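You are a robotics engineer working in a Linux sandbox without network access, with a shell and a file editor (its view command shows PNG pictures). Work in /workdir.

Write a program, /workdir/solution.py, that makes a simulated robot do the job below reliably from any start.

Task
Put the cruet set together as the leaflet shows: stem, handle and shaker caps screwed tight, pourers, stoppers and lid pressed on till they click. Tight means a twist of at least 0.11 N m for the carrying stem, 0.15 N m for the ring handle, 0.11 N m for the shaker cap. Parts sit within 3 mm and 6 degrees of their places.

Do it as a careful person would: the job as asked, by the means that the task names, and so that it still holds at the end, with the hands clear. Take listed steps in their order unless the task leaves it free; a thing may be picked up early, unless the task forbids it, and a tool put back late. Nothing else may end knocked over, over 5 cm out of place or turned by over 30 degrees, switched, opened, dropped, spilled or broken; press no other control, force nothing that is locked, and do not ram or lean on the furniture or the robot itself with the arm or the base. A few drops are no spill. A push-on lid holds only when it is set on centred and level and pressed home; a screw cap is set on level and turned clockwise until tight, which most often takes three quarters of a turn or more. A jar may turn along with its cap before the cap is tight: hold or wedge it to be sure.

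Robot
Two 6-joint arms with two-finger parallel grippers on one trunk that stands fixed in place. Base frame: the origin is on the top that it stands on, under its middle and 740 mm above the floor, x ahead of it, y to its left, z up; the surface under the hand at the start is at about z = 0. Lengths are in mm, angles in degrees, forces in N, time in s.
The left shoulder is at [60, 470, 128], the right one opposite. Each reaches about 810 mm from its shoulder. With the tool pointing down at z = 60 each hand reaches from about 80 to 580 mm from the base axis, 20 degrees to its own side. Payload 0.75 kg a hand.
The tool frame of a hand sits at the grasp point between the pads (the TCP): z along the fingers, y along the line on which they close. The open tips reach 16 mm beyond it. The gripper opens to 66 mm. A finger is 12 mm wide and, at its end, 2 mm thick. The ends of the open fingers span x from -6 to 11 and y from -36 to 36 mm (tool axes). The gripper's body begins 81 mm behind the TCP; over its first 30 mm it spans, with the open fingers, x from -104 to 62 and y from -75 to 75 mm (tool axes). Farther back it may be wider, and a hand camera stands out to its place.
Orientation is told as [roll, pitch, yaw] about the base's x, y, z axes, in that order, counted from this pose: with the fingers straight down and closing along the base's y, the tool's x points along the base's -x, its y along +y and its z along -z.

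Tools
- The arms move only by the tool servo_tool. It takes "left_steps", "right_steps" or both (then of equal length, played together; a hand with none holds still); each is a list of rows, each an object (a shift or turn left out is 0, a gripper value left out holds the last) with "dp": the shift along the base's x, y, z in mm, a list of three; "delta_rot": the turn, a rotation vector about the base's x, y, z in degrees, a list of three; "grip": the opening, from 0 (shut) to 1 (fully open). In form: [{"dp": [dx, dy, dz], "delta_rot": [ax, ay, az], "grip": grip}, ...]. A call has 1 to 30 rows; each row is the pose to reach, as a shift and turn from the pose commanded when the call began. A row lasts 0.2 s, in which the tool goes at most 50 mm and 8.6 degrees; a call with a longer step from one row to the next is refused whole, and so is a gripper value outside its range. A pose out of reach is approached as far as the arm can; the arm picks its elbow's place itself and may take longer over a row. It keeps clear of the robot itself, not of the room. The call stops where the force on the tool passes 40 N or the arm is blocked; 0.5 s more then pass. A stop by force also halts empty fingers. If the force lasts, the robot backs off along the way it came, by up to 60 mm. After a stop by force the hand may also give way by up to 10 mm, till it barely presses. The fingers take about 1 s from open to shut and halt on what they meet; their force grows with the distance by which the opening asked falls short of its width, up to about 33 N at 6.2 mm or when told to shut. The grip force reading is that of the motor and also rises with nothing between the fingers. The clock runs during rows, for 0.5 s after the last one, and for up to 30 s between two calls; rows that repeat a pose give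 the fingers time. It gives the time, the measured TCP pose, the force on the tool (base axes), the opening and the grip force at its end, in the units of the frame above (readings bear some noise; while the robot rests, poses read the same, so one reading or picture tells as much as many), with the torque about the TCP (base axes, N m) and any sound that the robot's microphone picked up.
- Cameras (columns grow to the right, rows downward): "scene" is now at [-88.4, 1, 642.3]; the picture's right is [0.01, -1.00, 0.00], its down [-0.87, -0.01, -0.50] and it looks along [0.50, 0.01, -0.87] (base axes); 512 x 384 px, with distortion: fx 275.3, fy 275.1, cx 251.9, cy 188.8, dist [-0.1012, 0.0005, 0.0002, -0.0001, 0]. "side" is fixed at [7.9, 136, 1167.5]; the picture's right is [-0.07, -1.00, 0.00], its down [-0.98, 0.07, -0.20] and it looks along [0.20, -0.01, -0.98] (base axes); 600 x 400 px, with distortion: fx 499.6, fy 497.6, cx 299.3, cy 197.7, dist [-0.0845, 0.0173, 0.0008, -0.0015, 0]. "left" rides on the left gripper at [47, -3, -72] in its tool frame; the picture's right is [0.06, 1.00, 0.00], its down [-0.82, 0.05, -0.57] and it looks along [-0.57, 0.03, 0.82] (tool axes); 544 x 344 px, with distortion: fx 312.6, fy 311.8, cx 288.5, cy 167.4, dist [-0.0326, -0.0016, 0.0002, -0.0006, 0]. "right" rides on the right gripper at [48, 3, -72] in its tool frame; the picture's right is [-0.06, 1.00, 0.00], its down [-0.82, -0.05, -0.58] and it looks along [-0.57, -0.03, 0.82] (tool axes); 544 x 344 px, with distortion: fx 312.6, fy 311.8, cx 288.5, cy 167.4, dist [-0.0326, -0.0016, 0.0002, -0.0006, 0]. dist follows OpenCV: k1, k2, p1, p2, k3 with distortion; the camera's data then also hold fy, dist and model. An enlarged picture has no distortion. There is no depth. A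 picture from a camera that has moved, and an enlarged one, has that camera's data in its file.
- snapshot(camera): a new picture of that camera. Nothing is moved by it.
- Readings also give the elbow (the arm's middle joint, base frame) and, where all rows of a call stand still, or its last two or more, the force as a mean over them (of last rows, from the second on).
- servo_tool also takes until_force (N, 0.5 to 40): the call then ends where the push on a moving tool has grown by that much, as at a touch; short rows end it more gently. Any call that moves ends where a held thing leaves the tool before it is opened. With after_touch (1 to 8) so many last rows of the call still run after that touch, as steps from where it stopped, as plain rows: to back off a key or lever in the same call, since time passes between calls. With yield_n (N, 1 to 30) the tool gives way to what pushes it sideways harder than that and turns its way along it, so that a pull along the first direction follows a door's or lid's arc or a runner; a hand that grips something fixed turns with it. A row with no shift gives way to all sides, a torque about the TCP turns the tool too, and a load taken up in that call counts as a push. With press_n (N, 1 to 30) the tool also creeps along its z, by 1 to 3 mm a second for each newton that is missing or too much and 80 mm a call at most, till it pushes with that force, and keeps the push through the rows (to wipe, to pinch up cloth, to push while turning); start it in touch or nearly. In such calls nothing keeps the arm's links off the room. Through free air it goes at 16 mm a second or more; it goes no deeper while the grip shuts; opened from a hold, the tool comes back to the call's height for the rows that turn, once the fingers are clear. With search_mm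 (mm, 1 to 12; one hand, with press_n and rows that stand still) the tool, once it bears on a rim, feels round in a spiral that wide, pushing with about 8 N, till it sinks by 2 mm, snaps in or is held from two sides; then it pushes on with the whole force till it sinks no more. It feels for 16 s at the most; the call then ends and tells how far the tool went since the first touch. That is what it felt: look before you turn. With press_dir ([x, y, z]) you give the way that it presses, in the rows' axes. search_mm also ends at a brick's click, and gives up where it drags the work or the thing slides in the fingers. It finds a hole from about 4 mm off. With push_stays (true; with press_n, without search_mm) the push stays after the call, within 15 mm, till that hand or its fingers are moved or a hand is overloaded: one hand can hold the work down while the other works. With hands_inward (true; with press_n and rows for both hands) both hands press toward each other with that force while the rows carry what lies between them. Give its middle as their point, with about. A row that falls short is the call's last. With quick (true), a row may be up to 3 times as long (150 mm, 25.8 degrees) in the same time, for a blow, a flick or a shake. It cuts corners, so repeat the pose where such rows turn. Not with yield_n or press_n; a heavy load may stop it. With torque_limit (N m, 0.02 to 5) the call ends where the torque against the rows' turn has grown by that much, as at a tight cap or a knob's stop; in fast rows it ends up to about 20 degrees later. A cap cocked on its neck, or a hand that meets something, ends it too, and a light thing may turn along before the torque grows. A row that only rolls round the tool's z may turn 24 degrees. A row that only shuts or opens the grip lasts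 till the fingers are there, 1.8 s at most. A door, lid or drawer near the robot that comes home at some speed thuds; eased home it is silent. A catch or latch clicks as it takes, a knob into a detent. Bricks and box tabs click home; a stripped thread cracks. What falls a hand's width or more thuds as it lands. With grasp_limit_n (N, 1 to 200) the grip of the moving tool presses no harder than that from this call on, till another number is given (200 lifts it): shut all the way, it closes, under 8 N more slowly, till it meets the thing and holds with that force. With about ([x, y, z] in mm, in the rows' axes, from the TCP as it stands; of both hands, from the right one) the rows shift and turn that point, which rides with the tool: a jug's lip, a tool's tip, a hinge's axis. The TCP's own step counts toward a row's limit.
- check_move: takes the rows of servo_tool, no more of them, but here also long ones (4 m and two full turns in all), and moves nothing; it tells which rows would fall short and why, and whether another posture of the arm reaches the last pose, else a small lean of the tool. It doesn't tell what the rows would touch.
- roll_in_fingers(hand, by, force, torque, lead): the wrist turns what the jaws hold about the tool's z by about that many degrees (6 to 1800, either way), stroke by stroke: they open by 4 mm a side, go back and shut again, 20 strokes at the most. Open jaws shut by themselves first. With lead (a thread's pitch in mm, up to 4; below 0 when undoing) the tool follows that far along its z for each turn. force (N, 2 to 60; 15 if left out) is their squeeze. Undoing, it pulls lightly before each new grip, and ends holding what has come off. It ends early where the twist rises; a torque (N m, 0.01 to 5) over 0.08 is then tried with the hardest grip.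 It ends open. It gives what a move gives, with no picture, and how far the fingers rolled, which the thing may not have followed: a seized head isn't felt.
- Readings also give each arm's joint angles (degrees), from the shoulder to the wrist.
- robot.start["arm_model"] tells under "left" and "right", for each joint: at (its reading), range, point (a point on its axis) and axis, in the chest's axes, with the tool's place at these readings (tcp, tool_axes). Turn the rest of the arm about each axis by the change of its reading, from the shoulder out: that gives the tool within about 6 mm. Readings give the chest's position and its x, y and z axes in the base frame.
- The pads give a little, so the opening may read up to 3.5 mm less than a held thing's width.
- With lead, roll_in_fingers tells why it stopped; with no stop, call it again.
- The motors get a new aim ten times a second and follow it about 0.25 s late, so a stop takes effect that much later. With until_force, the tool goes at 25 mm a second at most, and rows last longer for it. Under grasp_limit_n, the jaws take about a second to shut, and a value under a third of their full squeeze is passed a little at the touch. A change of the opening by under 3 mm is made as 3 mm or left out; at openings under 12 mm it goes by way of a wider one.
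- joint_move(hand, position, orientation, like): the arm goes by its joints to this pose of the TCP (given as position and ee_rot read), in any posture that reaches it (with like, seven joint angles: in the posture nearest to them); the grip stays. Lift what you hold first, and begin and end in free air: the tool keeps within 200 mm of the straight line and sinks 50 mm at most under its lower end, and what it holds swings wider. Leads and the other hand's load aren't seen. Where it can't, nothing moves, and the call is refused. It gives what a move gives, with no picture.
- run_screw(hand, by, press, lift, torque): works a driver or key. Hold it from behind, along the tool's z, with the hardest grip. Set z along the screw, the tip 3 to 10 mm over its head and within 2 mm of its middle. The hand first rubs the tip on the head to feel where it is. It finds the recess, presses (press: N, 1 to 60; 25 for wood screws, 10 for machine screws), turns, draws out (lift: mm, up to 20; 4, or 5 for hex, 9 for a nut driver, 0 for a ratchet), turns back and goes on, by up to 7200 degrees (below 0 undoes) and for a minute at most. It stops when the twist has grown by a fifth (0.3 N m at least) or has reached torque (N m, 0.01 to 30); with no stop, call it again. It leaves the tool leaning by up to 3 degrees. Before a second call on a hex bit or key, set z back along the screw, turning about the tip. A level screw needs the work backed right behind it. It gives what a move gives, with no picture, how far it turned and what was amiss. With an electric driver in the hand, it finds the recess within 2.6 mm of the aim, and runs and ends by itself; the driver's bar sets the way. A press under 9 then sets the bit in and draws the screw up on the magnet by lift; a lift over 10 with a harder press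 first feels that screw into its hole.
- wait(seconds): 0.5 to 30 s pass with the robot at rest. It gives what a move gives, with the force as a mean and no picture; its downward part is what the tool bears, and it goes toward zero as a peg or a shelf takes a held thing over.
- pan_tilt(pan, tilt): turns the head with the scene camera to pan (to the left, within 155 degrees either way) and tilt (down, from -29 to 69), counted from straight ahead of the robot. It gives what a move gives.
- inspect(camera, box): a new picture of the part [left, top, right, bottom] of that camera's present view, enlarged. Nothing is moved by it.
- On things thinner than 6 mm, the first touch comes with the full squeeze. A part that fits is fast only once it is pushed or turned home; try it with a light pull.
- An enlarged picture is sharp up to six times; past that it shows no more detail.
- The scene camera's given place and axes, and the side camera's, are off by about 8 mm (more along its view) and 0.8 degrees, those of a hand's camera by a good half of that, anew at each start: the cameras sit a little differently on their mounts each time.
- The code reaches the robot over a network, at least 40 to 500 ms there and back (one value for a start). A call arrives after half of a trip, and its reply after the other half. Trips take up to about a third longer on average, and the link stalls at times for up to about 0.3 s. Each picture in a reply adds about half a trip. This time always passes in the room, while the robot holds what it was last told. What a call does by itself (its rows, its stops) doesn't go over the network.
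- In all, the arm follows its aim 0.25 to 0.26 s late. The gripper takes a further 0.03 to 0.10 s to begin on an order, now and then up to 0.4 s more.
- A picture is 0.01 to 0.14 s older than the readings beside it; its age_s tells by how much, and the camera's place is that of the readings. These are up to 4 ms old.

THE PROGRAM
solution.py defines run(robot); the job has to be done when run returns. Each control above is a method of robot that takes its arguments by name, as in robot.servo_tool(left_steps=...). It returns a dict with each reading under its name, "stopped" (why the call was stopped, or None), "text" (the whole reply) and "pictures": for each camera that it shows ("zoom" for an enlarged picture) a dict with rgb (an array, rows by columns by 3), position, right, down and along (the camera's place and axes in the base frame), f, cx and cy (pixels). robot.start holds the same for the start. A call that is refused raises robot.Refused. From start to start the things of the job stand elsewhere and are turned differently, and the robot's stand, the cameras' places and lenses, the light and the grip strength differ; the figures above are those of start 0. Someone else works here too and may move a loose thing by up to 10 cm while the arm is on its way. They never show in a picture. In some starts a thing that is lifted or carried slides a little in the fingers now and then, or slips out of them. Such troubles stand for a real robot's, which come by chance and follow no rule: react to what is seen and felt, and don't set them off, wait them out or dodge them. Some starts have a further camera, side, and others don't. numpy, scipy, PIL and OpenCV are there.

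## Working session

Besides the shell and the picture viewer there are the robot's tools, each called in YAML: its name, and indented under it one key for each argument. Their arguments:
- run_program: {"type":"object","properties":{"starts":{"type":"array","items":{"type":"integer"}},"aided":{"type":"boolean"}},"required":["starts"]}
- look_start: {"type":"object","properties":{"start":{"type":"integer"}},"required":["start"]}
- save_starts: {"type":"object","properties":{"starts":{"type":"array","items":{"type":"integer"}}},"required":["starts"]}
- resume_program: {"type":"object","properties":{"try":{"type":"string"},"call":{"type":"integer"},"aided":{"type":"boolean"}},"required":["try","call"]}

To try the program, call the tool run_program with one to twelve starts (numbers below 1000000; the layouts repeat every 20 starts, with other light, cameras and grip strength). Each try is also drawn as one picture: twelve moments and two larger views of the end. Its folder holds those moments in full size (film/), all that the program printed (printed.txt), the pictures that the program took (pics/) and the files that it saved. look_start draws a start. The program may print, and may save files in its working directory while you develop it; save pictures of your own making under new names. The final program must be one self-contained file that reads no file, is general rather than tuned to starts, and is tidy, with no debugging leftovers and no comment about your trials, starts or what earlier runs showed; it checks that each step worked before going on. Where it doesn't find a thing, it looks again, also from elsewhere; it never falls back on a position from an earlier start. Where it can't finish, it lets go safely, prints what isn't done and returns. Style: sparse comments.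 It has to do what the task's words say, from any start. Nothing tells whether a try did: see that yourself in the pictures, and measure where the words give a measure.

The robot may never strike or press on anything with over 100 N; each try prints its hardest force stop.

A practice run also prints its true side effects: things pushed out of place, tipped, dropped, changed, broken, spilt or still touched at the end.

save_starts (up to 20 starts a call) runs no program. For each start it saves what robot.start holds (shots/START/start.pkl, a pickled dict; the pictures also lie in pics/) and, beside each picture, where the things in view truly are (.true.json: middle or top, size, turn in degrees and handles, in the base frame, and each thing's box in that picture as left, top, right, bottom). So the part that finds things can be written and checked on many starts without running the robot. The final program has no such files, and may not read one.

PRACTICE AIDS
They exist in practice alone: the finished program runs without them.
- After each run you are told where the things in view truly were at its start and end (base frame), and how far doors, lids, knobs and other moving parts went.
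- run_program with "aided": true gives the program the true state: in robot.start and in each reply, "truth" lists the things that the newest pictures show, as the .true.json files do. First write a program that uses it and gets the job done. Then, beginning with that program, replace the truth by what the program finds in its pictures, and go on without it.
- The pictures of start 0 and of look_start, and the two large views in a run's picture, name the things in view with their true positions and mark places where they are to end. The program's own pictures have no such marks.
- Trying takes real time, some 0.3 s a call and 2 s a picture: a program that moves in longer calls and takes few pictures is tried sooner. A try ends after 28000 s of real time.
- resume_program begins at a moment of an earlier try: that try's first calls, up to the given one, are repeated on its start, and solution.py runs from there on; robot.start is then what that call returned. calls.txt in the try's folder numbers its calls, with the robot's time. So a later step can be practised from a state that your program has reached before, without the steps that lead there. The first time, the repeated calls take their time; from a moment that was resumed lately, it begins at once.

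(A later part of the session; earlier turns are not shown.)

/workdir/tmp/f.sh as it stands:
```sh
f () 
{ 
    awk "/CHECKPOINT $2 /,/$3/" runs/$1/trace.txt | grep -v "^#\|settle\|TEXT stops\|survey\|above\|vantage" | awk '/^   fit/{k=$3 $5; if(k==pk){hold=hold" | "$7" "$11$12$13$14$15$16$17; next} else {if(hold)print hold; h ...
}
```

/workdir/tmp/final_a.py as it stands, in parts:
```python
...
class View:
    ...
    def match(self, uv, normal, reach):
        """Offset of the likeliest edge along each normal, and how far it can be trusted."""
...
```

run_program:
  starts: [300,307,309,311,332,333,334,335,336,337,338,339]
  aided: true

```text
start 300: the program ran to its end; ended at 1611 s after 830 calls; force stops 0; side effects: cruet salt cap on the floor; picture: runs/030_start300/film.png
truly, at the start (base frame, mm): cruet block middle [259.0, -60.0, 23.0], turned 4.0 degrees; oil cruet middle [357.0, 249.0, 57.0], turned -87.0 degrees; vinegar cruet middle [376.0, -329.0, 50.0], turned -82.0 degrees; salt shaker middle [197.0, 257.0, 35.0], turned -87.0 degrees; pepper shaker middle [220.0, -367.0, 35.0], turned -82.0 degrees; toothpick pot middle [203.0, 135.0, 39.0], turned -87.0 degrees; carrying stem middle [377.0, 145.0, 69.0], turned -87.0 degrees; ring handle middle [377.0, -228.0, 34.0], turned -82.0 degrees; oil pourer middle [277.0, 260.0, 24.0], turned -87.0 degrees; oil stopper middle [280.0, 200.0, 15.0], turned -87.0 degrees; vinegar pourer middle [277.0, -315.0, 17.0], turned -122.0 degrees; vinegar stopper middle [320.0, -310.0, 12.0], turned 105.0 degrees; shaker cap middle [200.0, 197.0, 11.0], turned -87.0 degrees; shaker cap middle [212.0, -308.0, 11.0], turned -82.0 degrees; toothpick lid middle [203.0, -247.0, 14.0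], turned -82.0 degrees; parts tray middle [296.0, -296.0, 9.0], turned -82.0 degrees
truly, at the end (base frame, mm): cruet block middle [257.0, -59.0, 23.0], turned 4.0 degrees; oil cruet middle [192.0, -29.0, 66.0], turned -3.0 degrees; vinegar cruet middle [318.0, -18.0, 59.0], turned 169.0 degrees; salt shaker middle [193.0, -98.0, 44.0], turned 94.0 degrees; pepper shaker middle [326.0, -87.0, 44.0], turned -176.0 degrees; toothpick pot middle [201.0, 136.0, 39.0], turned -87.0 degrees; carrying stem middle [254.0, -24.0, 100.0], turned -157.0 degrees; ring handle middle [377.0, -228.0, 34.0], turned -82.0 degrees; oil pourer middle [192.0, -29.0, 125.0], turned -36.0 degrees; oil stopper middle [192.0, -29.0, 140.0], turned -156.0 degrees; vinegar pourer middle [318.0, -18.0, 112.0], turned 118.0 degrees; vinegar stopper middle [318.0, -18.0, 127.0], turned -86.0 degrees; shaker cap middle [-827.0, -624.0, -733.0], turned -41.0 degrees; shaker cap middle [212.0, -308.0, 11.0], turned -82.0 degrees; toothpick lid middle [203.0, -247.0, 14.0], turned -82.0 degrees; parts tray middle [296.0, -296.0, 9.0], turned -82.0 degrees
Setback: the vinegar cruet is not where it was seen
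Setback: the vinegar cruet is not where it was seen
Setback: the vinegar cruet is not where it was seen
Setback: the salt cap is not where it was put
Setback: the salt cap is not where it was seen
Setback: the salt cap is not where it was seen
Setback: the salt cap is not where it was seen
Setback: the salt cap is not between the fingers
Setback: the salt cap is not between the fingers
Setback: the salt cap is not where it was seen
Not done: salt cap, pepper cap, pot, lid, ring

start 307: the program ran to its end; ended at 1435 s after 931 calls; force stops 0; side effects: none; picture: runs/030_start307/film.png
truly, at the start (base frame, mm): cruet block middle [278.0, -53.0, 23.0], turned -72.0 degrees; oil cruet middle [356.0, 247.0, 57.0], turned -100.0 degrees; vinegar cruet middle [365.0, -357.0, 50.0], turned -89.0 degrees; salt shaker middle [200.0, 289.0, 35.0], turned -100.0 degrees; pepper shaker middle [205.0, -374.0, 35.0], turned -89.0 degrees; toothpick pot middle [180.0, 169.0, 39.0], turned -100.0 degrees; carrying stem middle [353.0, 141.0, 69.0], turned -100.0 degrees; ring handle middle [379.0, -257.0, 34.0], turned -89.0 degrees; oil pourer middle [299.0, 192.0, 17.0], turned 173.0 degrees; oil stopper middle [241.0, 193.0, 12.0], turned -25.0 degrees; vinegar pourer middle [307.0, -342.0, 17.0], turned 80.0 degrees; vinegar stopper middle [250.0, -300.0, 12.0], turned -58.0 degrees; shaker cap middle [190.0, 230.0, 11.0], turned -100.0 degrees; shaker cap middle [204.0, -314.0, 11.0], turned -89.0 degrees; toothpick lid middle [204.0, -252.0, 14.0], turned -89.0 degrees; parts tray middle [289.0, -313.0, 9.0], turned -89.0 degrees
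truly, at the end (base frame, mm): cruet block middle [278.0, -52.0, 23.0], turned -72.0 degrees; oil cruet middle [293.0, 19.0, 66.0], turned -90.0 degrees; vinegar cruet middle [331.0, -101.0, 59.0], turned 172.0 degrees; salt shaker middle [226.0, 0.0, 44.0], turned 106.0 degrees; pepper shaker middle [268.0, -125.0, 44.0], turned 106.0 degrees; toothpick pot middle [247.0, -63.0, 48.0], turned 72.0 degrees; carrying stem middle [312.0, -41.0, 100.0], turned -160.0 degrees; ring handle middle [312.0, -41.0, 185.0], turned -74.0 degrees; oil pourer middle [293.0, 19.0, 125.0], turned -149.0 degrees; oil stopper middle [293.0, 19.0, 140.0], turned -167.0 degrees; vinegar pourer middle [331.0, -101.0, 112.0], turned 136.0 degrees; vinegar stopper middle [331.0, -101.0, 127.0], turned -78.0 degrees; shaker cap middle [226.0, 0.0, 72.0], turned -162.0 degrees; shaker cap middle [268.0, -125.0, 72.0], turned -28.0 degrees; toothpick lid middle [247.0, -63.0, 86.0], turned 65.0 degrees; parts tray middle [289.0, -314.0, 9.0], turned -89.0 degrees
The cruet set is put together.

start 309: the program ran to its end; ended at 1773 s after 1086 calls; force stops 0; side effects: none; picture: runs/030_start309/film.png
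truly, at the start (base frame, mm): cruet block middle [243.0, -19.0, 23.0], turned 3.0 degrees; oil cruet middle [362.0, 289.0, 57.0], turned -94.0 degrees; vinegar cruet middle [368.0, -295.0, 50.0], turned -90.0 degrees; salt shaker middle [203.0, 315.0, 35.0], turned -94.0 degrees; pepper shaker middle [208.0, -310.0, 35.0], turned -90.0 degrees; toothpick pot middle [195.0, 193.0, 39.0], turned -94.0 degrees; carrying stem middle [370.0, 184.0, 69.0], turned -94.0 degrees; ring handle middle [383.0, -195.0, 34.0], turned -90.0 degrees; oil pourer middle [283.0, 310.0, 24.0], turned -94.0 degrees; oil stopper middle [326.0, 234.0, 12.0], turned -94.0 degrees; vinegar pourer middle [262.0, -319.0, 17.0], turned -64.0 degrees; vinegar stopper middle [288.0, -250.0, 15.0], turned -90.0 degrees; shaker cap middle [199.0, 255.0, 11.0], turned -94.0 degrees; shaker cap middle [208.0, -250.0, 11.0], turned -90.0 degrees; toothpick lid middle [208.0, -188.0, 14.0], turned -90.0 degrees; parts tray middle [293.0, -250.0, 9.0], turned -90.0 degrees
truly, at the end (base frame, mm): cruet block middle [242.0, -17.0, 23.0], turned 3.0 degrees; oil cruet middle [177.0, 14.0, 66.0], turned 71.0 degrees; vinegar cruet middle [303.0, 23.0, 59.0], turned 156.0 degrees; salt shaker middle [178.0, -54.0, 44.0], turned -89.0 degrees; pepper shaker middle [310.0, -47.0, 44.0], turned -179.0 degrees; toothpick pot middle [244.0, -50.0, 48.0], turned 139.0 degrees; carrying stem middle [240.0, 19.0, 100.0], turned -75.0 degrees; ring handle middle [240.0, 19.0, 185.0], turned -1.0 degrees; oil pourer middle [177.0, 14.0, 125.0], turned 148.0 degrees; oil stopper middle [177.0, 14.0, 140.0], turned 121.0 degrees; vinegar pourer middle [303.0, 23.0, 112.0], turned 66.0 degrees; vinegar stopper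 middle [303.0, 23.0, 127.0], turned -38.0 degrees; shaker cap middle [178.0, -54.0, 72.0], turned 73.0 degrees; shaker cap middle [310.0, -47.0, 72.0], turned 91.0 degrees; toothpick lid middle [244.0, -50.0, 85.0], turned -133.0 degrees; parts tray middle [282.0, 251.0, 9.0], turned -93.0 degrees
Setback: the vinegar pourer is not where it was seen
Setback: the salt shaker is not where it was seen
The cruet set is put together.

start 311: the program ran to its end; ended at 1889 s after 1089 calls; force stops 0; side effects: none; picture: runs/030_start311/film.png
truly, at the start (base frame, mm): cruet block middle [241.0, -49.0, 23.0], turned -114.0 degrees; oil cruet middle [342.0, 220.0, 57.0], turned 9.0 degrees; vinegar cruet middle [355.0, -345.0, 50.0], turned -90.0 degrees; salt shaker middle [195.0, 260.0, 35.0], turned -90.0 degrees; pepper shaker middle [195.0, -360.0, 35.0], turned -90.0 degrees; toothpick pot middle [195.0, 138.0, 39.0], turned -90.0 degrees; carrying stem middle [370.0, 140.0, 69.0], turned -90.0 degrees; ring handle middle [370.0, -245.0, 34.0], turned -90.0 degrees; oil pourer middle [275.0, 260.0, 24.0], turned -90.0 degrees; oil stopper middle [249.0, 182.0, 12.0], turned 13.0 degrees; vinegar pourer middle [251.0, -348.0, 17.0], turned -104.0 degrees; vinegar stopper middle [301.0, -278.0, 12.0], turned -127.0 degrees; shaker cap middle [195.0, 200.0, 11.0], turned -90.0 degrees; shaker cap middle [195.0, -300.0, 11.0], turned -90.0 degrees; toothpick lid middle [195.0, -238.0, 14.0], turned -90.0 degrees; parts tray middle [280.0, -300.0, 9.0], turned -90.0 degrees
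truly, at the end (base frame, mm): cruet block middle [242.0, -50.0, 23.0], turned -114.0 degrees; oil cruet middle [301.0, -7.0, 66.0], turned -30.0 degrees; vinegar cruet middle [249.0, -121.0, 59.0], turned 127.0 degrees; salt shaker middle [239.0, 24.0, 44.0], turned -116.0 degrees; pepper shaker middle [185.0, -97.0, 44.0], turned 64.0 degrees; toothpick pot middle [211.0, -36.0, 48.0], turned 117.0 degrees; carrying stem middle [274.0, -65.0, 100.0], turned -172.0 degrees; ring handle middle [274.0, -65.0, 185.0], turned -114.0 degrees; oil pourer middle [301.0, -7.0, 125.0], turned 172.0 degrees; oil stopper middle [301.0, -7.0, 140.0], turned 59.0 degrees; vinegar pourer middle [249.0, -121.0, 112.0], turned -167.0 degrees; vinegar stopper middle [249.0, -121.0, 127.0], turned 156.0 degrees; shaker cap middle [239.0, 24.0, 72.0], turned -159.0 degrees; shaker cap middle [185.0, -97.0, 72.0], turned -115.0 degrees; toothpick lid middle [211.0, -36.0, 85.0], turned 21.0 degrees; parts tray middle [281.0, -298.0, 9.0], turned -90.0 degrees
Setback: the salt shaker has slipped out of the fingers
The cruet set is put together.

start 332: the program ran to its end; ended at 1943 s after 1035 calls; force stops 0; side effects: none; picture: runs/030_start332/film.png
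truly, at the start (base frame, mm): cruet block middle [265.0, -5.0, 23.0], turned -85.0 degrees; oil cruet middle [351.0, 297.0, 57.0], turned -87.0 degrees; vinegar cruet middle [355.0, -295.0, 50.0], turned -90.0 degrees; salt shaker middle [190.0, 304.0, 35.0], turned -87.0 degrees; pepper shaker middle [195.0, -310.0, 35.0], turned -90.0 degrees; toothpick pot middle [197.0, 182.0, 39.0], turned -87.0 degrees; carrying stem middle [371.0, 193.0, 69.0], turned -87.0 degrees; ring handle middle [370.0, -195.0, 34.0], turned -90.0 degrees; oil pourer middle [313.0, 237.0, 17.0], turned -176.0 degrees; oil stopper middle [273.0, 248.0, 15.0], turned -87.0 degrees; vinegar pourer middle [275.0, -310.0, 24.0], turned -90.0 degrees; vinegar stopper middle [275.0, -250.0, 15.0], turned -90.0 degrees; shaker cap middle [194.0, 244.0, 11.0], turned -87.0 degrees; shaker cap middle [195.0, -250.0, 11.0], turned -90.0 degrees; toothpick lid middle [195.0, -188.0, 14.0], turned -90.0 degrees; leaflet middle [532.0, 270.0, 133.0], turned -89.0 degrees
truly, at the end (base frame, mm): cruet block middle [265.0, -10.0, 23.0], turned -88.0 degrees; oil cruet middle [298.0, 53.0, 66.0], turned -174.0 degrees; vinegar cruet middle [304.0, -72.0, 59.0], turned 157.0 degrees; salt shaker middle [229.0, 54.0, 44.0], turned 180.0 degrees; pepper shaker middle [234.0, -78.0, 44.0], turned 90.0 degrees; toothpick pot middle [232.0, -12.0, 48.0], turned 137.0 degrees; carrying stem middle [301.0, -9.0, 100.0], turned -160.0 degrees; ring handle middle [379.0, -161.0, 15.0], turned 143.0 degrees; oil pourer middle [298.0, 53.0, 125.0], turned 18.0 degrees; oil stopper middle [298.0, 53.0, 140.0], turned -172.0 degrees; vinegar pourer middle [304.0, -72.0, 112.0], turned 29.0 degrees; vinegar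 stopper middle [304.0, -72.0, 127.0], turned -132.0 degrees; shaker cap middle [229.0, 54.0, 72.0], turned 107.0 degrees; shaker cap middle [234.0, -78.0, 72.0], turned -14.0 degrees; toothpick lid middle [232.0, -12.0, 86.0], turned 47.0 degrees; parts tray middle [278.0, -253.0, 9.0], turned -90.0 degrees
Setback: the oil cruet has slipped out of the fingers
Setback: the vinegar pourer has slipped out of the fingers
Setback: the salt shaker has slipped out of the fingers
Setback: the pepper shaker is not where it was seen
Setback: the pepper cap has slipped out of the fingers
Setback: the ring has slipped out of the fingers
Setback: the ring is not between the fingers
Setback: the ring is not between the fingers
Setback: the ring is not between the fingers
Setback: the ring is not between the fingers
Setback: the ring is not between the fingers
Setback: the ring is not between the fingers
Not done: pepper cap, ring

start 333: the program ran to its end; ended at 2619 s after 1413 calls; force stops 0; side effects: none; picture: runs/030_start333/film.png
truly, at the start (base frame, mm): cruet block middle [325.0, 0.0, 23.0], turned -29.0 degrees; oil cruet middle [405.0, 295.0, 57.0], turned -90.0 degrees; vinegar cruet middle [405.0, -295.0, 50.0], turned -90.0 degrees; salt shaker middle [245.0, 310.0, 35.0], turned -90.0 degrees; pepper shaker middle [245.0, -310.0, 35.0], turned -90.0 degrees; toothpick pot middle [245.0, 188.0, 39.0], turned -90.0 degrees; carrying stem middle [420.0, 190.0, 69.0], turned -90.0 degrees; ring handle middle [420.0, -195.0, 34.0], turned -90.0 degrees; oil pourer middle [298.0, 314.0, 17.0], turned -122.0 degrees; oil stopper middle [385.0, 239.0, 12.0], turned -94.0 degrees; vinegar pourer middle [325.0, -310.0, 24.0], turned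 -90.0 degrees; vinegar stopper middle [364.0, -219.0, 12.0], turned 3.0 degrees; shaker cap middle [245.0, 250.0, 11.0], turned -90.0 degrees; shaker cap middle [245.0, -250.0, 11.0], turned -90.0 degrees; toothpick lid middle [245.0, -188.0, 14.0], turned -90.0 degrees; parts tray middle [330.0, -250.0, 9.0], turned -90.0 degrees
truly, at the end (base frame, mm): cruet block middle [325.0, 0.0, 23.0], turned -29.0 degrees; oil cruet middle [286.0, 62.0, 66.0], turned 36.0 degrees; vinegar cruet middle [397.0, 2.0, 59.0], turned 115.0 degrees; salt shaker middle [251.0, 2.0, 44.0], turned -30.0 degrees; pepper shaker middle [367.0, -61.0, 44.0], turned 149.0 degrees; toothpick pot middle [309.0, -29.0, 48.0], turned 169.0 degrees; carrying stem middle [342.0, 31.0, 100.0], turned 53.0 degrees; ring handle middle [342.0, 31.0, 185.0], turned -28.0 degrees; oil pourer middle [286.0, 62.0, 125.0], turned -27.0 degrees; oil stopper middle [286.0, 62.0, 140.0], turned -47.0 degrees; vinegar pourer middle [397.0, 2.0, 112.0], turned -120.0 degrees; vinegar stopper middle [397.0, 2.0, 127.0], turned -21.0 degrees; shaker cap middle [251.0, 2.0, 72.0], turned 44.0 degrees; shaker cap middle [367.0, -61.0, 72.0], turned 57.0 degrees; toothpick lid middle [309.0, -29.0, 85.0], turned -45.0 degrees; parts tray middle [323.0, 252.0, 9.0], turned -89.0 degrees
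Setback: the stem is not where it was seen
Setback: the stem has slipped out of the fingers
Setback: the vinegar cruet has slipped out of the fingers
Setback: the oil pourer is not where it was seen
Setback: the oil stopper has slipped out of the fingers
Setback: the salt shaker is not where it was seen
Setback: the salt shaker is not where it was seen
Setback: the salt shaker is not where it was seen
Setback: the salt shaker is not where it was seen
Setback: the salt shaker is not where it was seen
Setback: the salt shaker is not to be found
Setback: the pepper shaker has slipped out of the fingers
Setback: the pot has slipped out of the fingers
The cruet set is put together.

start 334: the program ran to its end; ended at 1564 s after 661 calls; force stops 0; side effects: none; picture: runs/030_start334/film.png
truly, at the start (base frame, mm): cruet block middle [286.0, -49.0, 23.0], turned -24.0 degrees; oil cruet middle [402.0, 235.0, 57.0], turned -90.0 degrees; vinegar cruet middle [405.0, -345.0, 50.0], turned -90.0 degrees; salt shaker middle [242.0, 249.0, 35.0], turned -90.0 degrees; pepper shaker middle [245.0, -360.0, 35.0], turned -90.0 degrees; toothpick pot middle [243.0, 127.0, 39.0], turned -90.0 degrees; carrying stem middle [418.0, 130.0, 69.0], turned -90.0 degrees; ring handle middle [420.0, -245.0, 34.0], turned -90.0 degrees; oil pourer middle [342.0, 236.0, 17.0], turned 14.0 degrees; oil stopper middle [290.0, 238.0, 12.0], turned 110.0 degrees; vinegar pourer middle [297.0, -384.0, 17.0], turned -148.0 degrees; vinegar stopper middle [301.0, -308.0, 12.0], turned -103.0 degrees; shaker cap middle [242.0, 189.0, 11.0], turned -90.0 degrees; shaker cap middle [245.0, -300.0, 11.0], turned -90.0 degrees; toothpick lid middle [245.0, -238.0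, 14.0], turned -90.0 degrees; parts tray middle [327.0, 189.0, 9.0], turned -90.0 degrees
truly, at the end (base frame, mm): cruet block middle [285.0, -51.0, 23.0], turned -24.0 degrees; oil cruet middle [243.0, 7.0, 66.0], turned 57.0 degrees; vinegar cruet middle [357.0, -45.0, 59.0], turned 133.0 degrees; salt shaker middle [240.0, 250.0, 35.0], turned -89.0 degrees; pepper shaker middle [245.0, -360.0, 35.0], turned -90.0 degrees; toothpick pot middle [241.0, 128.0, 39.0], turned -89.0 degrees; carrying stem middle [299.0, -19.0, 100.0], turned -175.0 degrees; ring handle middle [420.0, -245.0, 34.0], turned -90.0 degrees; oil pourer middle [648.0, 32.0, 15.0], turned -126.0 degrees; oil stopper middle [288.0, 240.0, 12.0], turned 110.0 degrees; vinegar pourer middle [296.0, -384.0, 17.0], turned -148.0 degrees; vinegar stopper middle [301.0, -309.0, 12.0], turned -103.0 degrees; shaker cap middle [240.0, 190.0, 11.0], turned -89.0 degrees; shaker cap middle [245.0, -300.0, 11.0], turned -90.0 degrees; toothpick lid middle [245.0, -238.0, 14.0], turned -90.0 degrees; parts tray middle [330.0, -300.0, 9.0], turned -90.0 degrees
Setback: the oil cruet has slipped out of the fingers
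Setback: the oil pourer has slipped out of the fingers
Setback: the oil pourer is not to be found
Setback: the oil pourer is not to be found
Setback: the oil pourer is not to be found
Setback: the oil pourer is not to be found
Setback: the oil pourer is not to be found
Setback: the oil pourer is not to be found
Not done: oil pourer, vinegar pourer, oil stopper, vinegar stopper, salt shaker, pepper shaker, salt cap, pepper cap, pot, lid, ring

start 335: the program ran to its end; ended at 1626 s after 805 calls; force stops 0; side effects: none; picture: runs/030_start335/film.png
truly, at the start (base frame, mm): cruet block middle [325.0, 56.0, 23.0], turned 161.0 degrees; oil cruet middle [403.0, 305.0, 57.0], turned 42.0 degrees; vinegar cruet middle [397.0, -249.0, 50.0], turned -96.0 degrees; salt shaker middle [245.0, 360.0, 35.0], turned -90.0 degrees; pepper shaker middle [236.0, -246.0, 35.0], turned -96.0 degrees; toothpick pot middle [245.0, 238.0, 39.0], turned -90.0 degrees; carrying stem middle [420.0, 240.0, 69.0], turned -90.0 degrees; ring handle middle [423.0, -151.0, 34.0], turned -96.0 degrees; oil pourer middle [298.0, 379.0, 17.0], turned 116.0 degrees; oil stopper middle [326.0, 271.0, 12.0], turned -21.0 degrees; vinegar pourer middle [315.0, -255.0, 24.0], turned -96.0 degrees; vinegar stopper middle [320.0, -215.0, 12.0], turned 18.0 degrees; shaker cap middle [245.0, 300.0, 11.0], turned -90.0 degrees; shaker cap middle [243.0, -186.0, 11.0], turned -96.0 degrees; toothpick lid middle [249.0, -125.0, 14.0], turned -96.0 degrees; parts tray middle [330.0, 300.0, 9.0], turned -90.0 degrees
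truly, at the end (base frame, mm): cruet block middle [324.0, 57.0, 23.0], turned 161.0 degrees; oil cruet middle [373.0, 2.0, 66.0], turned 14.0 degrees; vinegar cruet middle [253.0, 44.0, 59.0], turned -61.0 degrees; salt shaker middle [278.0, 350.0, 21.0], turned 176.0 degrees; pepper shaker middle [235.0, -247.0, 35.0], turned -95.0 degrees; toothpick pot middle [244.0, 239.0, 39.0], turned -90.0 degrees; carrying stem middle [313.0, 23.0, 100.0], turned -155.0 degrees; ring handle middle [423.0, -153.0, 34.0], turned -96.0 degrees; oil pourer middle [373.0, 2.0, 125.0], turned 7.0 degrees; oil stopper middle [373.0, 2.0, 140.0], turned 86.0 degrees; vinegar pourer middle [253.0, 44.0, 112.0], turned 119.0 degrees; vinegar stopper middle [253.0, 44.0, 127.0], turned -169.0 degrees; shaker cap middle [244.0, 301.0, 11.0], turned -90.0 degrees; shaker cap middle [243.0, -188.0, 11.0], turned -96.0 degrees; toothpick lid middle [250.0, -126.0, 14.0], turned -96.0 degrees; parts tray middle [329.0, 301.0, 9.0], turned -90.0 degrees
Setback: the vinegar cruet has slipped out of the fingers
Setback: the vinegar pourer has slipped out of the fingers
Setback: the salt shaker has slipped out of the fingers
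Setback: the salt shaker is not where it was seen
Setback: the salt shaker is not where it was seen
Setback: the salt shaker is not to be found
Setback: the salt shaker is not where it was seen
Setback: the salt shaker has shifted too far in the fingers
Setback: the salt shaker does not get down to the table
Setback: the left arm finds no free way
Not done: salt shaker, pepper shaker, salt cap, pepper cap, pot, lid, ring

start 336: the program ran to its end; ended at 3828 s after 2482 calls; force stops 0; side effects: none; picture: runs/030_start336/film.png
truly, at the start (base frame, mm): cruet block middle [266.0, -66.0, 23.0], turned -12.0 degrees; oil cruet middle [350.0, 237.0, 57.0], turned -89.0 degrees; vinegar cruet middle [365.0, -341.0, 50.0], turned -87.0 degrees; salt shaker middle [190.0, 250.0, 35.0], turned -89.0 degrees; pepper shaker middle [206.0, -363.0, 35.0], turned -87.0 degrees; toothpick pot middle [191.0, 128.0, 39.0], turned -89.0 degrees; carrying stem middle [366.0, 132.0, 69.0], turned -89.0 degrees; ring handle middle [376.0, -240.0, 34.0], turned -87.0 degrees; oil pourer middle [320.0, 173.0, 17.0], turned -154.0 degrees; oil stopper middle [252.0, 241.0, 12.0], turned 48.0 degrees; vinegar pourer middle [286.0, -360.0, 24.0], turned -87.0 degrees; vinegar stopper middle [280.0, -272.0, 12.0], turned -172.0 degrees; shaker cap middle [190.0, 190.0, 11.0], turned -89.0 degrees; shaker cap middle [203.0, -303.0, 11.0], turned -87.0 degrees; toothpick lid middle [200.0, -241.0, 14.0], turned -87.0 degrees; parts tray middle [275.0, 191.0, 9.0], turned -89.0 degrees
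truly, at the end (base frame, mm): cruet block middle [266.0, -66.0, 23.0], turned -12.0 degrees; oil cruet middle [212.0, -18.0, 66.0], turned 73.0 degrees; vinegar cruet middle [335.0, -44.0, 59.0], turned -180.0 degrees; salt shaker middle [195.0, -85.0, 44.0], turned -104.0 degrees; pepper shaker middle [324.0, -112.0, 44.0], turned 76.0 degrees; toothpick pot middle [260.0, -98.0, 48.0], turned -103.0 degrees; carrying stem middle [273.0, -31.0, 100.0], turned 103.0 degrees; ring handle middle [375.0, -242.0, 34.0], turned -88.0 degrees; oil pourer middle [212.0, -18.0, 125.0], turned -83.0 degrees; oil stopper middle [212.0, -18.0, 140.0], turned -111.0 degrees; vinegar pourer middle [335.0, -44.0, 112.0], turned 5.0 degrees; vinegar stopper middle [335.0, -44.0, 127.0], turned -64.0 degrees; shaker cap middle [195.0, -85.0, 72.0], turned -127.0 degrees; shaker cap middle [324.0, -112.0, 72.0], turned 33.0 degrees; toothpick lid middle [236.0, -238.0, 14.0], turned -41.0 degrees; parts tray middle [287.0, -301.0, 9.0], turned -88.0 degrees
Setback: the stem has slipped out of the fingers
Setback: the vinegar cruet has slipped out of the fingers
Setback: the oil pourer has slipped out of the fingers
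Setback: the oil stopper has slipped out of the fingers
Setback: the pepper shaker has slipped out of the fingers
Setback: the pot has slipped out of the fingers
Setback: the pot has slipped out of the fingers
Setback: the pot has slipped out of the fingers
Setback: the lid does not go into its place
Setback: the lid does not go into its place
Setback: the lid does not go into its place
Setback: the lid does not go into its place
Setback: the lid does not go into its place
Setback: the lid does not go into its place
Setback: the lid does not go into its place
Not done: lid, ring

start 337: the program ran to its end; ended at 1117 s after 475 calls; force stops 0; side effects: none; picture: runs/030_start337/film.png
truly, at the start (base frame, mm): cruet block middle [342.0, -46.0, 23.0], turned -76.0 degrees; oil cruet middle [457.0, 249.0, 57.0], turned -90.0 degrees; vinegar cruet middle [455.0, -345.0, 50.0], turned -90.0 degrees; salt shaker middle [297.0, 264.0, 35.0], turned -90.0 degrees; pepper shaker middle [295.0, -360.0, 35.0], turned -90.0 degrees; toothpick pot middle [297.0, 142.0, 39.0], turned -90.0 degrees; carrying stem middle [472.0, 144.0, 69.0], turned -90.0 degrees; ring handle middle [470.0, -245.0, 34.0], turned -90.0 degrees; oil pourer middle [377.0, 264.0, 24.0], turned -90.0 degrees; oil stopper middle [377.0, 204.0, 15.0], turned -90.0 degrees; vinegar pourer middle [375.0, -360.0, 24.0], turned -90.0 degrees; vinegar stopper middle [364.0, -310.0, 12.0], turned 37.0 degrees; shaker cap middle [297.0, 204.0, 11.0], turned -90.0 degrees; shaker cap middle [295.0, -300.0, 11.0], turned -90.0 degrees; toothpick lid middle [295.0, -238.0, 14.0], turned -90.0 degrees; parts tray middle [382.0, 204.0, 9.0], turned -90.0 degrees
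truly, at the end (base frame, mm): cruet block middle [340.0, -50.0, 23.0], turned -77.0 degrees; oil cruet middle [361.0, 19.0, 66.0], turned -170.0 degrees; vinegar cruet middle [389.0, -103.0, 59.0], turned 167.0 degrees; salt shaker middle [295.0, 265.0, 35.0], turned -90.0 degrees; pepper shaker middle [294.0, -360.0, 35.0], turned -90.0 degrees; toothpick pot middle [296.0, 143.0, 39.0], turned -90.0 degrees; carrying stem middle [376.0, -43.0, 100.0], turned -167.0 degrees; ring handle middle [469.0, -245.0, 34.0], turned -90.0 degrees; oil pourer middle [361.0, 19.0, 125.0], turned 162.0 degrees; oil stopper middle [375.0, 206.0, 15.0], turned -90.0 degrees; vinegar pourer middle [370.0, -358.0, 29.0], turned -100.0 degrees; vinegar stopper middle [362.0, -309.0, 12.0], turned 144.0 degrees; shaker cap middle [295.0, 205.0, 11.0], turned -90.0 degrees; shaker cap middle [294.0, -300.0, 11.0], turned -90.0 degrees; toothpick lid middle [294.0, -238.0, 14.0], turned -90.0 degrees; parts tray middle [379.0, -300.0, 9.0], turned -90.0 degrees
Setback: the oil cruet has slipped out of the fingers
Setback: the vinegar pourer has slipped out of the fingers
Setback: the vinegar pourer is not where it was seen
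Setback: the vinegar pourer is not where it was seen
Setback: the vinegar pourer is not where it was seen
Setback: the vinegar pourer is not where it was seen
Setback: the vinegar pourer is not to be found
Setback: the vinegar pourer is not where it was seen
Not done: vinegar pourer, oil stopper, vinegar stopper, salt shaker, pepper shaker, salt cap, pepper cap, pot, lid, ring

start 338: the program ran to its end; ended at 2329 s after 1415 calls; force stops 0; side effects: none; picture: runs/030_start338/film.png
truly, at the start (base frame, mm): cruet block middle [296.0, -20.0, 23.0], turned -10.0 degrees; oil cruet middle [407.0, 245.0, 57.0], turned -89.0 degrees; vinegar cruet middle [401.0, -317.0, 50.0], turned -86.0 degrees; salt shaker middle [246.0, 257.0, 35.0], turned -89.0 degrees; pepper shaker middle [243.0, -344.0, 35.0], turned -86.0 degrees; toothpick pot middle [248.0, 135.0, 39.0], turned -89.0 degrees; carrying stem middle [423.0, 140.0, 69.0], turned -89.0 degrees; ring handle middle [409.0, -216.0, 34.0], turned -86.0 degrees; oil pourer middle [350.0, 236.0, 17.0], turned -90.0 degrees; oil stopper middle [356.0, 172.0, 12.0], turned -147.0 degrees; vinegar pourer middle [304.0, -320.0, 17.0], turned 100.0 degrees; vinegar stopper middle [344.0, -298.0, 12.0], turned -143.0 degrees; shaker cap middle [247.0, 197.0, 11.0], turned -89.0 degrees; shaker cap middle [239.0, -284.0, 11.0], turned -86.0 degrees; toothpick lid middle [234.0, -222.0, 14.0], turned -86.0 degrees; parts tray middle [332.0, 198.0, 9.0], turned -89.0 degrees
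truly, at the end (base frame, mm): cruet block middle [295.0, -15.0, 23.0], turned -9.0 degrees; oil cruet middle [238.0, 29.0, 66.0], turned 61.0 degrees; vinegar cruet middle [364.0, 11.0, 59.0], turned -83.0 degrees; salt shaker middle [225.0, -38.0, 44.0], turned -101.0 degrees; pepper shaker middle [355.0, -58.0, 44.0], turned 169.0 degrees; toothpick pot middle [290.0, -47.0, 48.0], turned -74.0 degrees; carrying stem middle [301.0, 20.0, 100.0], turned -143.0 degrees; ring handle middle [418.0, -53.0, 7.0], turned 153.0 degrees; oil pourer middle [238.0, 29.0, 125.0], turned 157.0 degrees; oil stopper middle [238.0, 29.0, 140.0], turned 178.0 degrees; vinegar pourer middle [364.0, 11.0, 112.0], turned -109.0 degrees; vinegar stopper middle [364.0, 11.0, 127.0], turned -84.0 degrees; shaker cap middle [225.0, -38.0, 72.0], turned 65.0 degrees; shaker cap middle [355.0, -58.0, 72.0], turned -92.0 degrees; toothpick lid middle [290.0, -47.0, 86.0], turned -139.0 degrees; parts tray middle [347.0, -259.0, 9.0], turned -72.0 degrees
Setback: the vinegar cruet has slipped out of the fingers
Setback: the oil stopper has slipped out of the fingers
Setback: the oil stopper does not go into its place
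Setback: the salt shaker is not where it was seen
Setback: the salt shaker has slipped out of the fingers
Setback: the pepper cap has slipped out of the fingers
Setback: the ring has slipped out of the fingers
Setback: the ring is not between the fingers
Setback: the ring is not between the fingers
Setback: the ring is not between the fingers
Setback: the ring is not between the fingers
Setback: the ring is not between the fingers
Setback: the ring is not between the fingers
Not done: ring

start 339: the program ran to its end; ended at 2864 s after 1595 calls; force stops 2, the hardest at 56 N; side effects: none; picture: runs/030_start339/film.png
truly, at the start (base frame, mm): cruet block middle [271.0, -57.0, 23.0], turned -98.0 degrees; oil cruet middle [362.0, 243.0, 57.0], turned -95.0 degrees; vinegar cruet middle [355.0, -342.0, 50.0], turned -89.0 degrees; salt shaker middle [204.0, 272.0, 35.0], turned -95.0 degrees; pepper shaker middle [196.0, -360.0, 35.0], turned -89.0 degrees; toothpick pot middle [193.0, 151.0, 39.0], turned -95.0 degrees; carrying stem middle [368.0, 137.0, 69.0], turned -95.0 degrees; ring handle middle [368.0, -241.0, 34.0], turned -89.0 degrees; oil pourer middle [284.0, 265.0, 24.0], turned -95.0 degrees; oil stopper middle [279.0, 205.0, 15.0], turned -95.0 degrees; vinegar pourer middle [276.0, -358.0, 24.0], turned -89.0 degrees; vinegar stopper middle [317.0, -282.0, 12.0], turned -15.0 degrees; shaker cap middle [199.0, 212.0, 11.0], turned -95.0 degrees; shaker cap middle [194.0, -300.0, 11.0], turned -89.0 degrees; toothpick lid middle [193.0, -238.0, 14.0], turned -89.0 degrees; parts tray middle [284.0, 205.0, 9.0], turned -95.0 degrees
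truly, at the end (base frame, mm): cruet block middle [269.0, -65.0, 23.0], turned -102.0 degrees; oil cruet middle [318.0, -11.0, 66.0], turned -129.0 degrees; vinegar cruet middle [292.0, -134.0, 59.0], turned 150.0 degrees; salt shaker middle [250.0, 7.0, 44.0], turned 166.0 degrees; pepper shaker middle [224.0, -123.0, 44.0], turned -104.0 degrees; toothpick pot middle [237.0, -58.0, 48.0], turned -18.0 degrees; carrying stem middle [305.0, -72.0, 100.0], turned -98.0 degrees; ring handle middle [419.0, -231.0, 14.0], turned -78.0 degrees; oil pourer middle [318.0, -11.0, 125.0], turned 68.0 degrees; oil stopper middle [318.0, -11.0, 140.0], turned -156.0 degrees; vinegar pourer middle [292.0, -134.0, 112.0], turned -130.0 degrees; vinegar stopper middle [292.0, -134.0, 127.0], turned -132.0 degrees; shaker cap middle [250.0, 7.0, 72.0], turned -137.0 degrees; shaker cap middle [224.0, -123.0, 72.0], turned -133.0 degrees; toothpick lid middle [237.0, -58.0, 85.0], turned 34.0 degrees; parts tray middle [279.0, -299.0, 9.0], turned -89.0 degrees
Setback: the stem has slipped out of the fingers
Setback: the oil pourer has slipped out of the fingers
Setback: the vinegar stopper is not where it was seen
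Setback: the vinegar stopper has slipped out of the fingers
Setback: the pepper shaker has slipped out of the fingers
Setback: the pepper shaker has shifted too far in the fingers
Setback: the pepper shaker cannot be brought to its place as it is held
Setback: the pepper shaker does not go into its place
Setback: the pepper shaker has shifted too far in the fingers
Setback: the pepper shaker cannot be brought to its place as it is held
Setback: the pot has slipped out of the fingers
Setback: the ring has slipped out of the fingers
Setback: the ring is not where it was seen
Setback: the right hand was stopped
Setback: the fingers do not get down to the ring
Setback: the right hand was stopped
Setback: the fingers do not get down to the ring
Setback: the ring is not where it was seen
Not done: ring
```

```bash
cd /workdir; . tmp/f.sh; f 030_start300 salt_cap "ZZZ" 220 | head -50
```

```text
CHECKPOINT salt_cap call 644 t 986.2
SURVEY call 651 t 991.1 cpu 2.2 unknown [] off [('salt cap', '<salt cap 198,198 z4-19 y-87 t0 err [ 6.1 -0.   0.3]>'), ('pot', '<pot 201,136 z4-74 y-87 t0 err [ 5.9 -0.8  0.1]>')]
CHOOSE salt cap left 5.8 5.8 15 [208.1 200.3  24.1  30.    0.   15. ]  False
   fit 208 CAP call 654 share 0.77 n 207 moved [-3.1 -2.3  0.2  0.1 -0.1  0. ] at [201.  195.6   4.3]
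   found [-3.1 -2.3  0.2  0.   0.   0. ] <salt cap 198,198 z4-19 y-87 t0 err [ 3.  -2.4  0.6]>
   fit 209 CAP call 660 share 0.86 n 200 moved [ 0.1  0.1 -0.2 -0.   0.  -0.1] at [201.1 195.7   4.4] | 0.86 [0.10.1-0.2-0.0.-0.1] | 0.86 [0.10.1-0.2-0.10.-0.
   fit 212 CAP call 662 share 0.83 n 197 moved [ 0.1  0.  -0.2  0.1 -0.1 -0. ] at [201.6 196.7  32.6] | 0.83 [0.10.-0.20.1-0.1-0. | 0.82 [0.10.-0.20.1-0.2-0.
   fit 215 CAP call 665 share 0.92 n 184 moved [-0.   0.   0.   0.   0.1  0. ] at [196.3 -99.4  97.9] | 0.92 [-0.0.0.0.0.10.] | 0.92 [-0.10.0.0.0.2-0.]
   fit 218 SHAKER call 666 share 0.99 n 35 moved [ 1.4 -1.   0.3  0.  -0.  -0.4] at [ 198.3 -100.4   13.3]
   aim [0. 0. 0.] [0. 0. 0.] [ 198.3 -100.4   65.8]
   peck -5.0 [0.4 0.9 9.5] mouth 9.5
   fit 219 CAP call 676 share 0.90 n 179 moved [-0.   0.   0.   0.1  0.2 -0. ] at [199.3 -99.2  86.8] | 0.90 [-0.-0.0.0.0.1-0.] | 0.90 [-0.0.0.0.10.2-0.]
   aim [-0.5 -0.7  0. ] [0.2 0.5 0. ] [ 198.3 -100.4   65.8]
   peck -5.0 [-0.4 -0.8  9.5] mouth 9.5
   fit 222 CAP call 685 share 0.90 n 175 moved [-0.   0.   0.   0.1  0.2 -0. ] at [ 198.2 -100.9   87.8] | 0.90 [-0.0.0.0.0.2-0.] | 0.90 [-0.0.0.0.10.2-0.]
   aim [ 0.  -0.3  0. ] [-0.   0.1  0. ] [ 198.3 -100.4   65.8]
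   peck -11.5 [ 1.7 -0.2  5.9] mouth 9.5
   seated salt cap pecks 3 [ 0.  -0.3] [ 1.7 -0.5  5.9] [-0.  0.  1.]
     TEXT heard: thud
     TEXT heard: thud, thud
   fit 225 CAP call 696 share 0.30 n 233 moved [ 3.1 -6.7  0.2 -0.  -0.   0. ] at [ 201.4 -107.1   71.6]
   placed salt cap 0.3 [ 3.1 -6.7  5.8] <salt cap 212,-308 z4-19 y-82 t0 err [-10.6 200.9  67.9]> <salt shaker 193,-98 z13-75 y94 t0 err [ 5.3 -2.4 -0. ]>
SETBACK the salt cap is not where it was put
   seek salt cap 0.44 (array([275.5, 261. ,   4. ]), array([-0., -0.,  1.])) <salt cap 212,-308 z4-19 y-82 t0 err [ 63.5 569.    0.3]>
   seek salt cap 0.43 (array([267. , 258. ,  17.8]), array([ 0.9, -0.5,  0. ])) <salt cap 212,-308 z4-19 y-82 t0 err [ 61.4 562.5   6.8]>
SURVEY call 705 t 1061.0 cpu 4.4 unknown [] off [('salt cap', '<salt cap 212,-308 z4-19 y-82 t0 err [ 61.4 562.5   6.8]>'), ('pot', '<pot 201,136 z4-74 y-87 t0 err [ 5.9 -0.9  0.1]>')]
CHOOSE salt cap left 24.1 1271.8 115 [270.2 254.2  29.5 -28.4   9.  -25. ]  (array([ 158.7, -172.8,   15.1]), array([ 0.2, -1. ,  0. ]))
   options [(0.38, -80), (0.36, 1), (0.35, 20), (0.32, 60), (0.31, 80), (0.3, -120)]
   fit 226 CAP call 708 share 0.40 n 127 moved [-8.2  8.2 -1.2  2.5  0.5 -0.3] at [264.  269.9  17.9]
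   found [ -3.   11.9   0.1   2.2   1.6 -51.8] <salt cap 212,-308 z4-19 y-82 t0 err [ 53.2 570.7   6.5]>
CHOOSE salt cap left 23.5 624.2 95 [263.7 260.3  29.8 -80.7   9.   -2.4]  (array([198.7, 187.2,  19.1]), array([ 0.2, -1. ,  0. ]))
   options [(0.27, -80), (0.26, -100), (0.26, -60), (0.25, -80), (0.25, -40), (0.25, 0)]
   fit 227 CAP call 710 share 0.27 n 169 moved [ 4.2  2.3  0.7 -1.8 -0.3 -0.6] at [268.2 272.2  19.8]
SETBACK the salt cap is not where it was seen
   seek salt cap 0.36 (array([280.6, 256.2,   3.9]), array([0., 0., 1.])) <salt cap 212,-308 z4-19 y-82 t0 err [ 68.6 564.2   0.2]>
   seek salt cap 0.42 (array([267. , 258. ,  17.8]), array([ 0.9, -0.5,  0. ])) <salt cap 212,-308 z4-19 y-82 t0 err [ 61.5 562.5   6.8]>
SURVEY call 718 t 1138.5 cpu 4.7 unknown [] off [('salt cap', '<salt cap 212,-308 z4-19 y-82 t0 err [ 61.5 562.5   6.8]>'), ('pot', '<pot 201,136 z4-74 y-87 t0 err [ 5.9 -0.9  0.1]>')]
CHOOSE salt cap left 25.1 1305.0 115 [271.1 255.8  29.7 -28.5   0.  -25. ]  (array([ 158.7, -172.8,   15.1]), array([ 0.2, -1. ,  0. ]))
   options [(0.39, 40), (0.33, 80), (0.33, -80), (0.31, -100), (0.27, 140), (0.27, 1)]
   fit 228 CAP call 720 share 0.40 n 123 moved [-4.3 10.5 -3.2 -1.6  1.3  5.8] at [263.6 260.3  15.9]
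   found [-3.5  2.3 -1.9 -0.3  2.2 74.3] <salt cap 212,-308 z4-19 y-82 t0 err [ 56.7 573.5   4.7]>
CHOOSE salt cap left 27.0 630.5 115 [267.1 263.9  27.6  45.8   0.  -23. ]  (array([ 158.7, -172.8,   15.1]), array([ 0.2, -1. ,  0. ]))
   options [(0.36, -20), (0.26, -40), (0.26, 120), (0.25, 100), (0.25, 1), (0.24, 60)]
   fit 229 CAP call 722 share 0.42 n 132 moved [ -0.4 -11.8   0.2   3.3   4.9 -15.5] at [261.4 256.2  19.3]
   found [ -2.2  -4.1   3.4  -0.4   4.1 -81.2] <salt cap 212,-308 z4-19 y-82 t0 err [ 55.3 560.    7.6]>
CHOOSE salt cap left 21.5 1275.2 115 [266.1 252.8  30.6 -35.4   0.  -19.2]  (array([ 158.7, -172.8,   15.1]), array([ 0.2, -1. ,  0. ]))
   options [(0.32, -80), (0.28, 60), (0.27, -100), (0.26, -60), (0.25, 1), (0.25, -120)]
   fit 230 CAP call 724 share 0.31 n 155 moved [ 0.  11.3 -1.5 -0.8 -0.2  2.9] at [266.1 270.5  17.6]
SETBACK the salt cap is not where it was seen
   seek salt cap 0.33 (array([281.1, 256.3,   3.9]), array([0., 0., 1.])) <salt cap 212,-308 z4-19 y-82 t0 err [ 69.1 564.3   0.2]>
```

```bash
cd /workdir && awk '/^#68[5-9] |^#69[0-6] /,0' runs/030_start300/trace.txt | head -34 | grep -v "^   fit" | cut -c1-200; python3 showfit.py 030_start300 tmp/a.png 3 0.62 218 222 225; cat > tmp/x.py <<'EOF'
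import glob,re,numpy as np,collections
D=collections.defaultdict(list)
for f in sorted(glob.glob('runs/02[2-8]_*/trace.txt')+glob.glob('runs/03*/trace.txt')):
    for l in open(f):
        m=re.match(r'   seated (.*) pecks (\d+) \[[^\]]*\] \[([^\]]*)\]',l)
        if m: D[m[1].split()[-1]].append(float(m[3].split()[2]))
for k,v in D.items(): v=np.sort(v); print(k,len(v),np.round(np.percentile(v,[0,5,25,50,75,95]),1),v[-8:])
EOF
python3 - < tmp/x.py
```

```text
#686 t=1039.7 servo_tool left n=2 [[1.0, 1.7, 6.1], [-1.0, -0.5, 0.4]]  -> p=[192.8, -99.2, 101.1] r=[-1.6, 17.5, 166.4] F=[2.0, -17.9, 2.3] M=[0.11, 0.06, -0.01] w=29.4 g=33.2 
   settle 0 4 [-1.5 -0.8  0.5]
#687 t=1040.8 servo_tool left n=2 [[1.2, 0.4, -4.4], [0.0, -0.1, 0.2]]  -> p=[193.4, -99.1, 96.8] r=[-1.7, 17.4, 166.3] F=[2.8, -18.8, 1.9] M=[0.11, 0.06, -0.03] w=29.4 g=32.9 
   settle 1 0 [-0.9 -0.6  0.2]
#688 t=1041.8 servo_tool left n=2 [[0.3, 0.3, -0.1], [-0.0, -0.1, 0.1]]  -> p=[194.9, -97.4, 94.6] r=[-2.0, 17.8, 166.4] F=[1.3, -8.8, -1.8] M=[-0.07, 0.04, -0.1] w=29.4 g=32.8 
   settle 2 0 [ 0.8  1.2 -2.1]
#689 t=1042.8 servo_tool left n=2 [[-1.4, -2.1, -9.1], [0.6, 0.4, -0.1]]  -> p=[194.0, -98.0, 96.7] r=[-1.6, 17.6, 166.8] F=[-2.4, 16.6, -2.7] M=[-0.11, -0.04, -0.04] w=29.4 g=32.7 
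   settle 3 0 [-0.2  0.5  0.1]
   above [-0.2  0.5 13.6]
#690 t=1044.2 servo_tool left n=4 [[-0.2, 1.3, -6.1], [0.2, -0.2, -0.0]]  -> p=[195.0, -97.9, 92.1] r=[-1.5, 18.0, 167.1] F=[0.8, -7.7, 4.4] M=[0.11, 0.14, -0.02] w=29.4 g=32.7 
#691 t=1045.2 servo_tool left n=2 [[-0.2, 0.1, -6.7], [0.5, 0.2, -0.5]]  -> p=[195.6, -98.0, 91.0] r=[-1.6, 18.0, 166.6] F=[-1.9, 15.2, 0.9] M=[-0.16, -0.02, 0.06] w=29.4 g=33.1 
#692 t=1046.2 servo_tool left n=2 [[-3.0, -0.8, -2.5], [-0.2, 0.0, 0.1]]  -> p=[195.7, -98.5, 89.0] r=[-1.5, 18.1, 166.8] F=[2.1, -12.1, 10.1] M=[0.2, 0.17, -0.03] w=29.4 g=32.9 
#693 t=1047.4 servo_tool left n=3 [[-0.6, -0.2, -4.0], [0.0, -0.0, -0.1]]  -> p=[195.7, -98.6, 89.0] r=[-1.5, 18.3, 166.7] F=[1.1, -8.7, 11.5] M=[0.2, 0.14, 0.03] w=29.4 g=32.8 
   peck -11.5 [ 1.7 -0.2  5.9] mouth 9.5
   seated salt cap pecks 3 [ 0.  -0.3] [ 1.7 -0.5  5.9] [-0.  0.  1.]
#694 t=1048.5 servo_tool left n=1 [0.6]  -> p=[193.9, -98.4, 82.6] r=[-1.3, 17.7, 166.8] F=[0.7, -1.8, 3.7] M=[0.14, -0.06, -0.05] w=39.3 g=0.0 
     TEXT heard: thud
#695 t=1049.9 servo_tool left n=4 [[2.1, -0.7, 38.7], [-0.8, -0.7, 0.0]]  -> p=[195.6, -97.7, 114.5] r=[-1.6, 18.3, 167.0] F=[-2.0, 14.1, -3.2] M=[-0.1, -0.01, 0.04] w=39.3 g=0.1 
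     TEXT heard: thud, thud
   placed salt cap 0.3 [ 3.1 -6.7  5.8] <salt cap 212,-308 z4-19 y-82 t0 err [-10.6 200.9  67.9]> <salt shaker 193,-98 z13-75 y94 t0 err [ 5.3 -2.4 -0. ]>
SETBACK the salt cap is not where it was put
#697 t=1052.4 servo_tool left n=4 [[5.4, 2.0, 18.7], [0.1, -0.0, 0.8]]  -> p=[196.1, -97.4, 134.9] r=[-1.5, 18.5, 167.3] F=[-2.3, 19.4, -4.1] M=[-0.13, 0.09, 0.05] w=39.3 g=0.1 
#698 t=1057.2 servo_tool left n=17 [[222.9, 385.6, 135.3], [-23.5, 5.2, 107.7]]  -> p=[425.1, 284.2, 272.0] r=[10.3, 2.9, -81.5] F=[8.1, -5.8, 3.8] M=[-0.03, -0.07, -0.11] w=39.3 g=0.1 
#699 t=1061.0 servo_tool left n=16 [[-176.7, 258.3, -42.1], [-10.4, 3.5, 100.2]]  -> p=[246.8, 544.5, 238.0] r=[2.2, 0.5, 18.6] F=[5.6, 1.1, 3.3] M=[-0.02, -0.04, -0.06] w=39.3 g=0.0 
   survey block 0.86
   survey tray 0.97
   survey tray 0.96
   survey oilcr=0.70 oilpo=0.49 oilst=0.44 vincr=0.60 vinpo=0.75 vinst=0.53 potpo=0.73 pepsh=0.67 lidli=0.83 stest=0.46 rinri=0.85 salca=0.18 pepca=0.76 salsh=0.80
   seek salt cap 0.44 (array([275.5, 261. ,   4. ]), array([-0., -0.,  1.])) <salt cap 212,-308 z4-19 y-82 t0 err [ 63.5 569.    0.3]>
   seek salt cap 0.43 (array([267. , 258. ,  17.8]), array([ 0.9, -0.5,  0. ])) <salt cap 212,-308 z4-19 y-82 t0 err [ 61.4 562.5   6.8]>
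   survey cup 0.24 [-76.6  94.2   3.9]
   survey cup 0.77 [ -2.9 -62.6   4. ]
SURVEY call 705 t 1061.0 cpu 4.4 unknown [] off [('salt cap', '<salt cap 212,-308 z4-19 y-82 t0 err [ 61.4 562.5   6.8]>'), ('pot', '<pot 201,136 z4-74 y-87 t0 err [ 5.9 -0.9  0.1]>')]
stem 66 [-3.2  1.   3.6  3.9  4.3  4.8] [4.5 4.5 4.6 4.7 4.8 5.1 5.7 7.1]
cruet 120 [-0.4  0.4  0.8  1.   1.2  1.7] [1.7 1.7 1.8 2.  2.4 2.6 2.7 4.1]
pourer 113 [-0.8 -0.4 -0.1  0.4  0.9  1.4] [1.2 1.3 1.5 1.5 1.6 2.1 2.2 3.3]
stopper 108 [-1.2 -0.2  0.3  0.5  1.   1.5] [1.4 1.4 1.5 1.5 1.6 1.6 1.6 2.3]
shaker 103 [-0.8 -0.4  0.   0.4  0.8  1.3] [1.2 1.2 1.3 1.4 1.5 1.5 1.7 2.1]
cap 99 [1.  1.  4.2 4.7 5.6 6.2] [6.2 6.2 6.2 6.2 6.3 6.3 6.3 6.5]
pot 49 [-1.   0.   0.6  1.   1.3  1.8] [1.4 1.5 1.5 1.6 1.7 1.9 1.9 2.3]
lid 46 [0.7 0.8 1.1 1.4 1.6 2. ] [1.8 1.8 1.8 1.9 1.9 2.  2.  2. ]
ring 40 [1.  2.8 3.6 3.9 4.3 4.8] [4.4 4.5 4.5 4.5 4.6 4.8 4.9 5.3]
```

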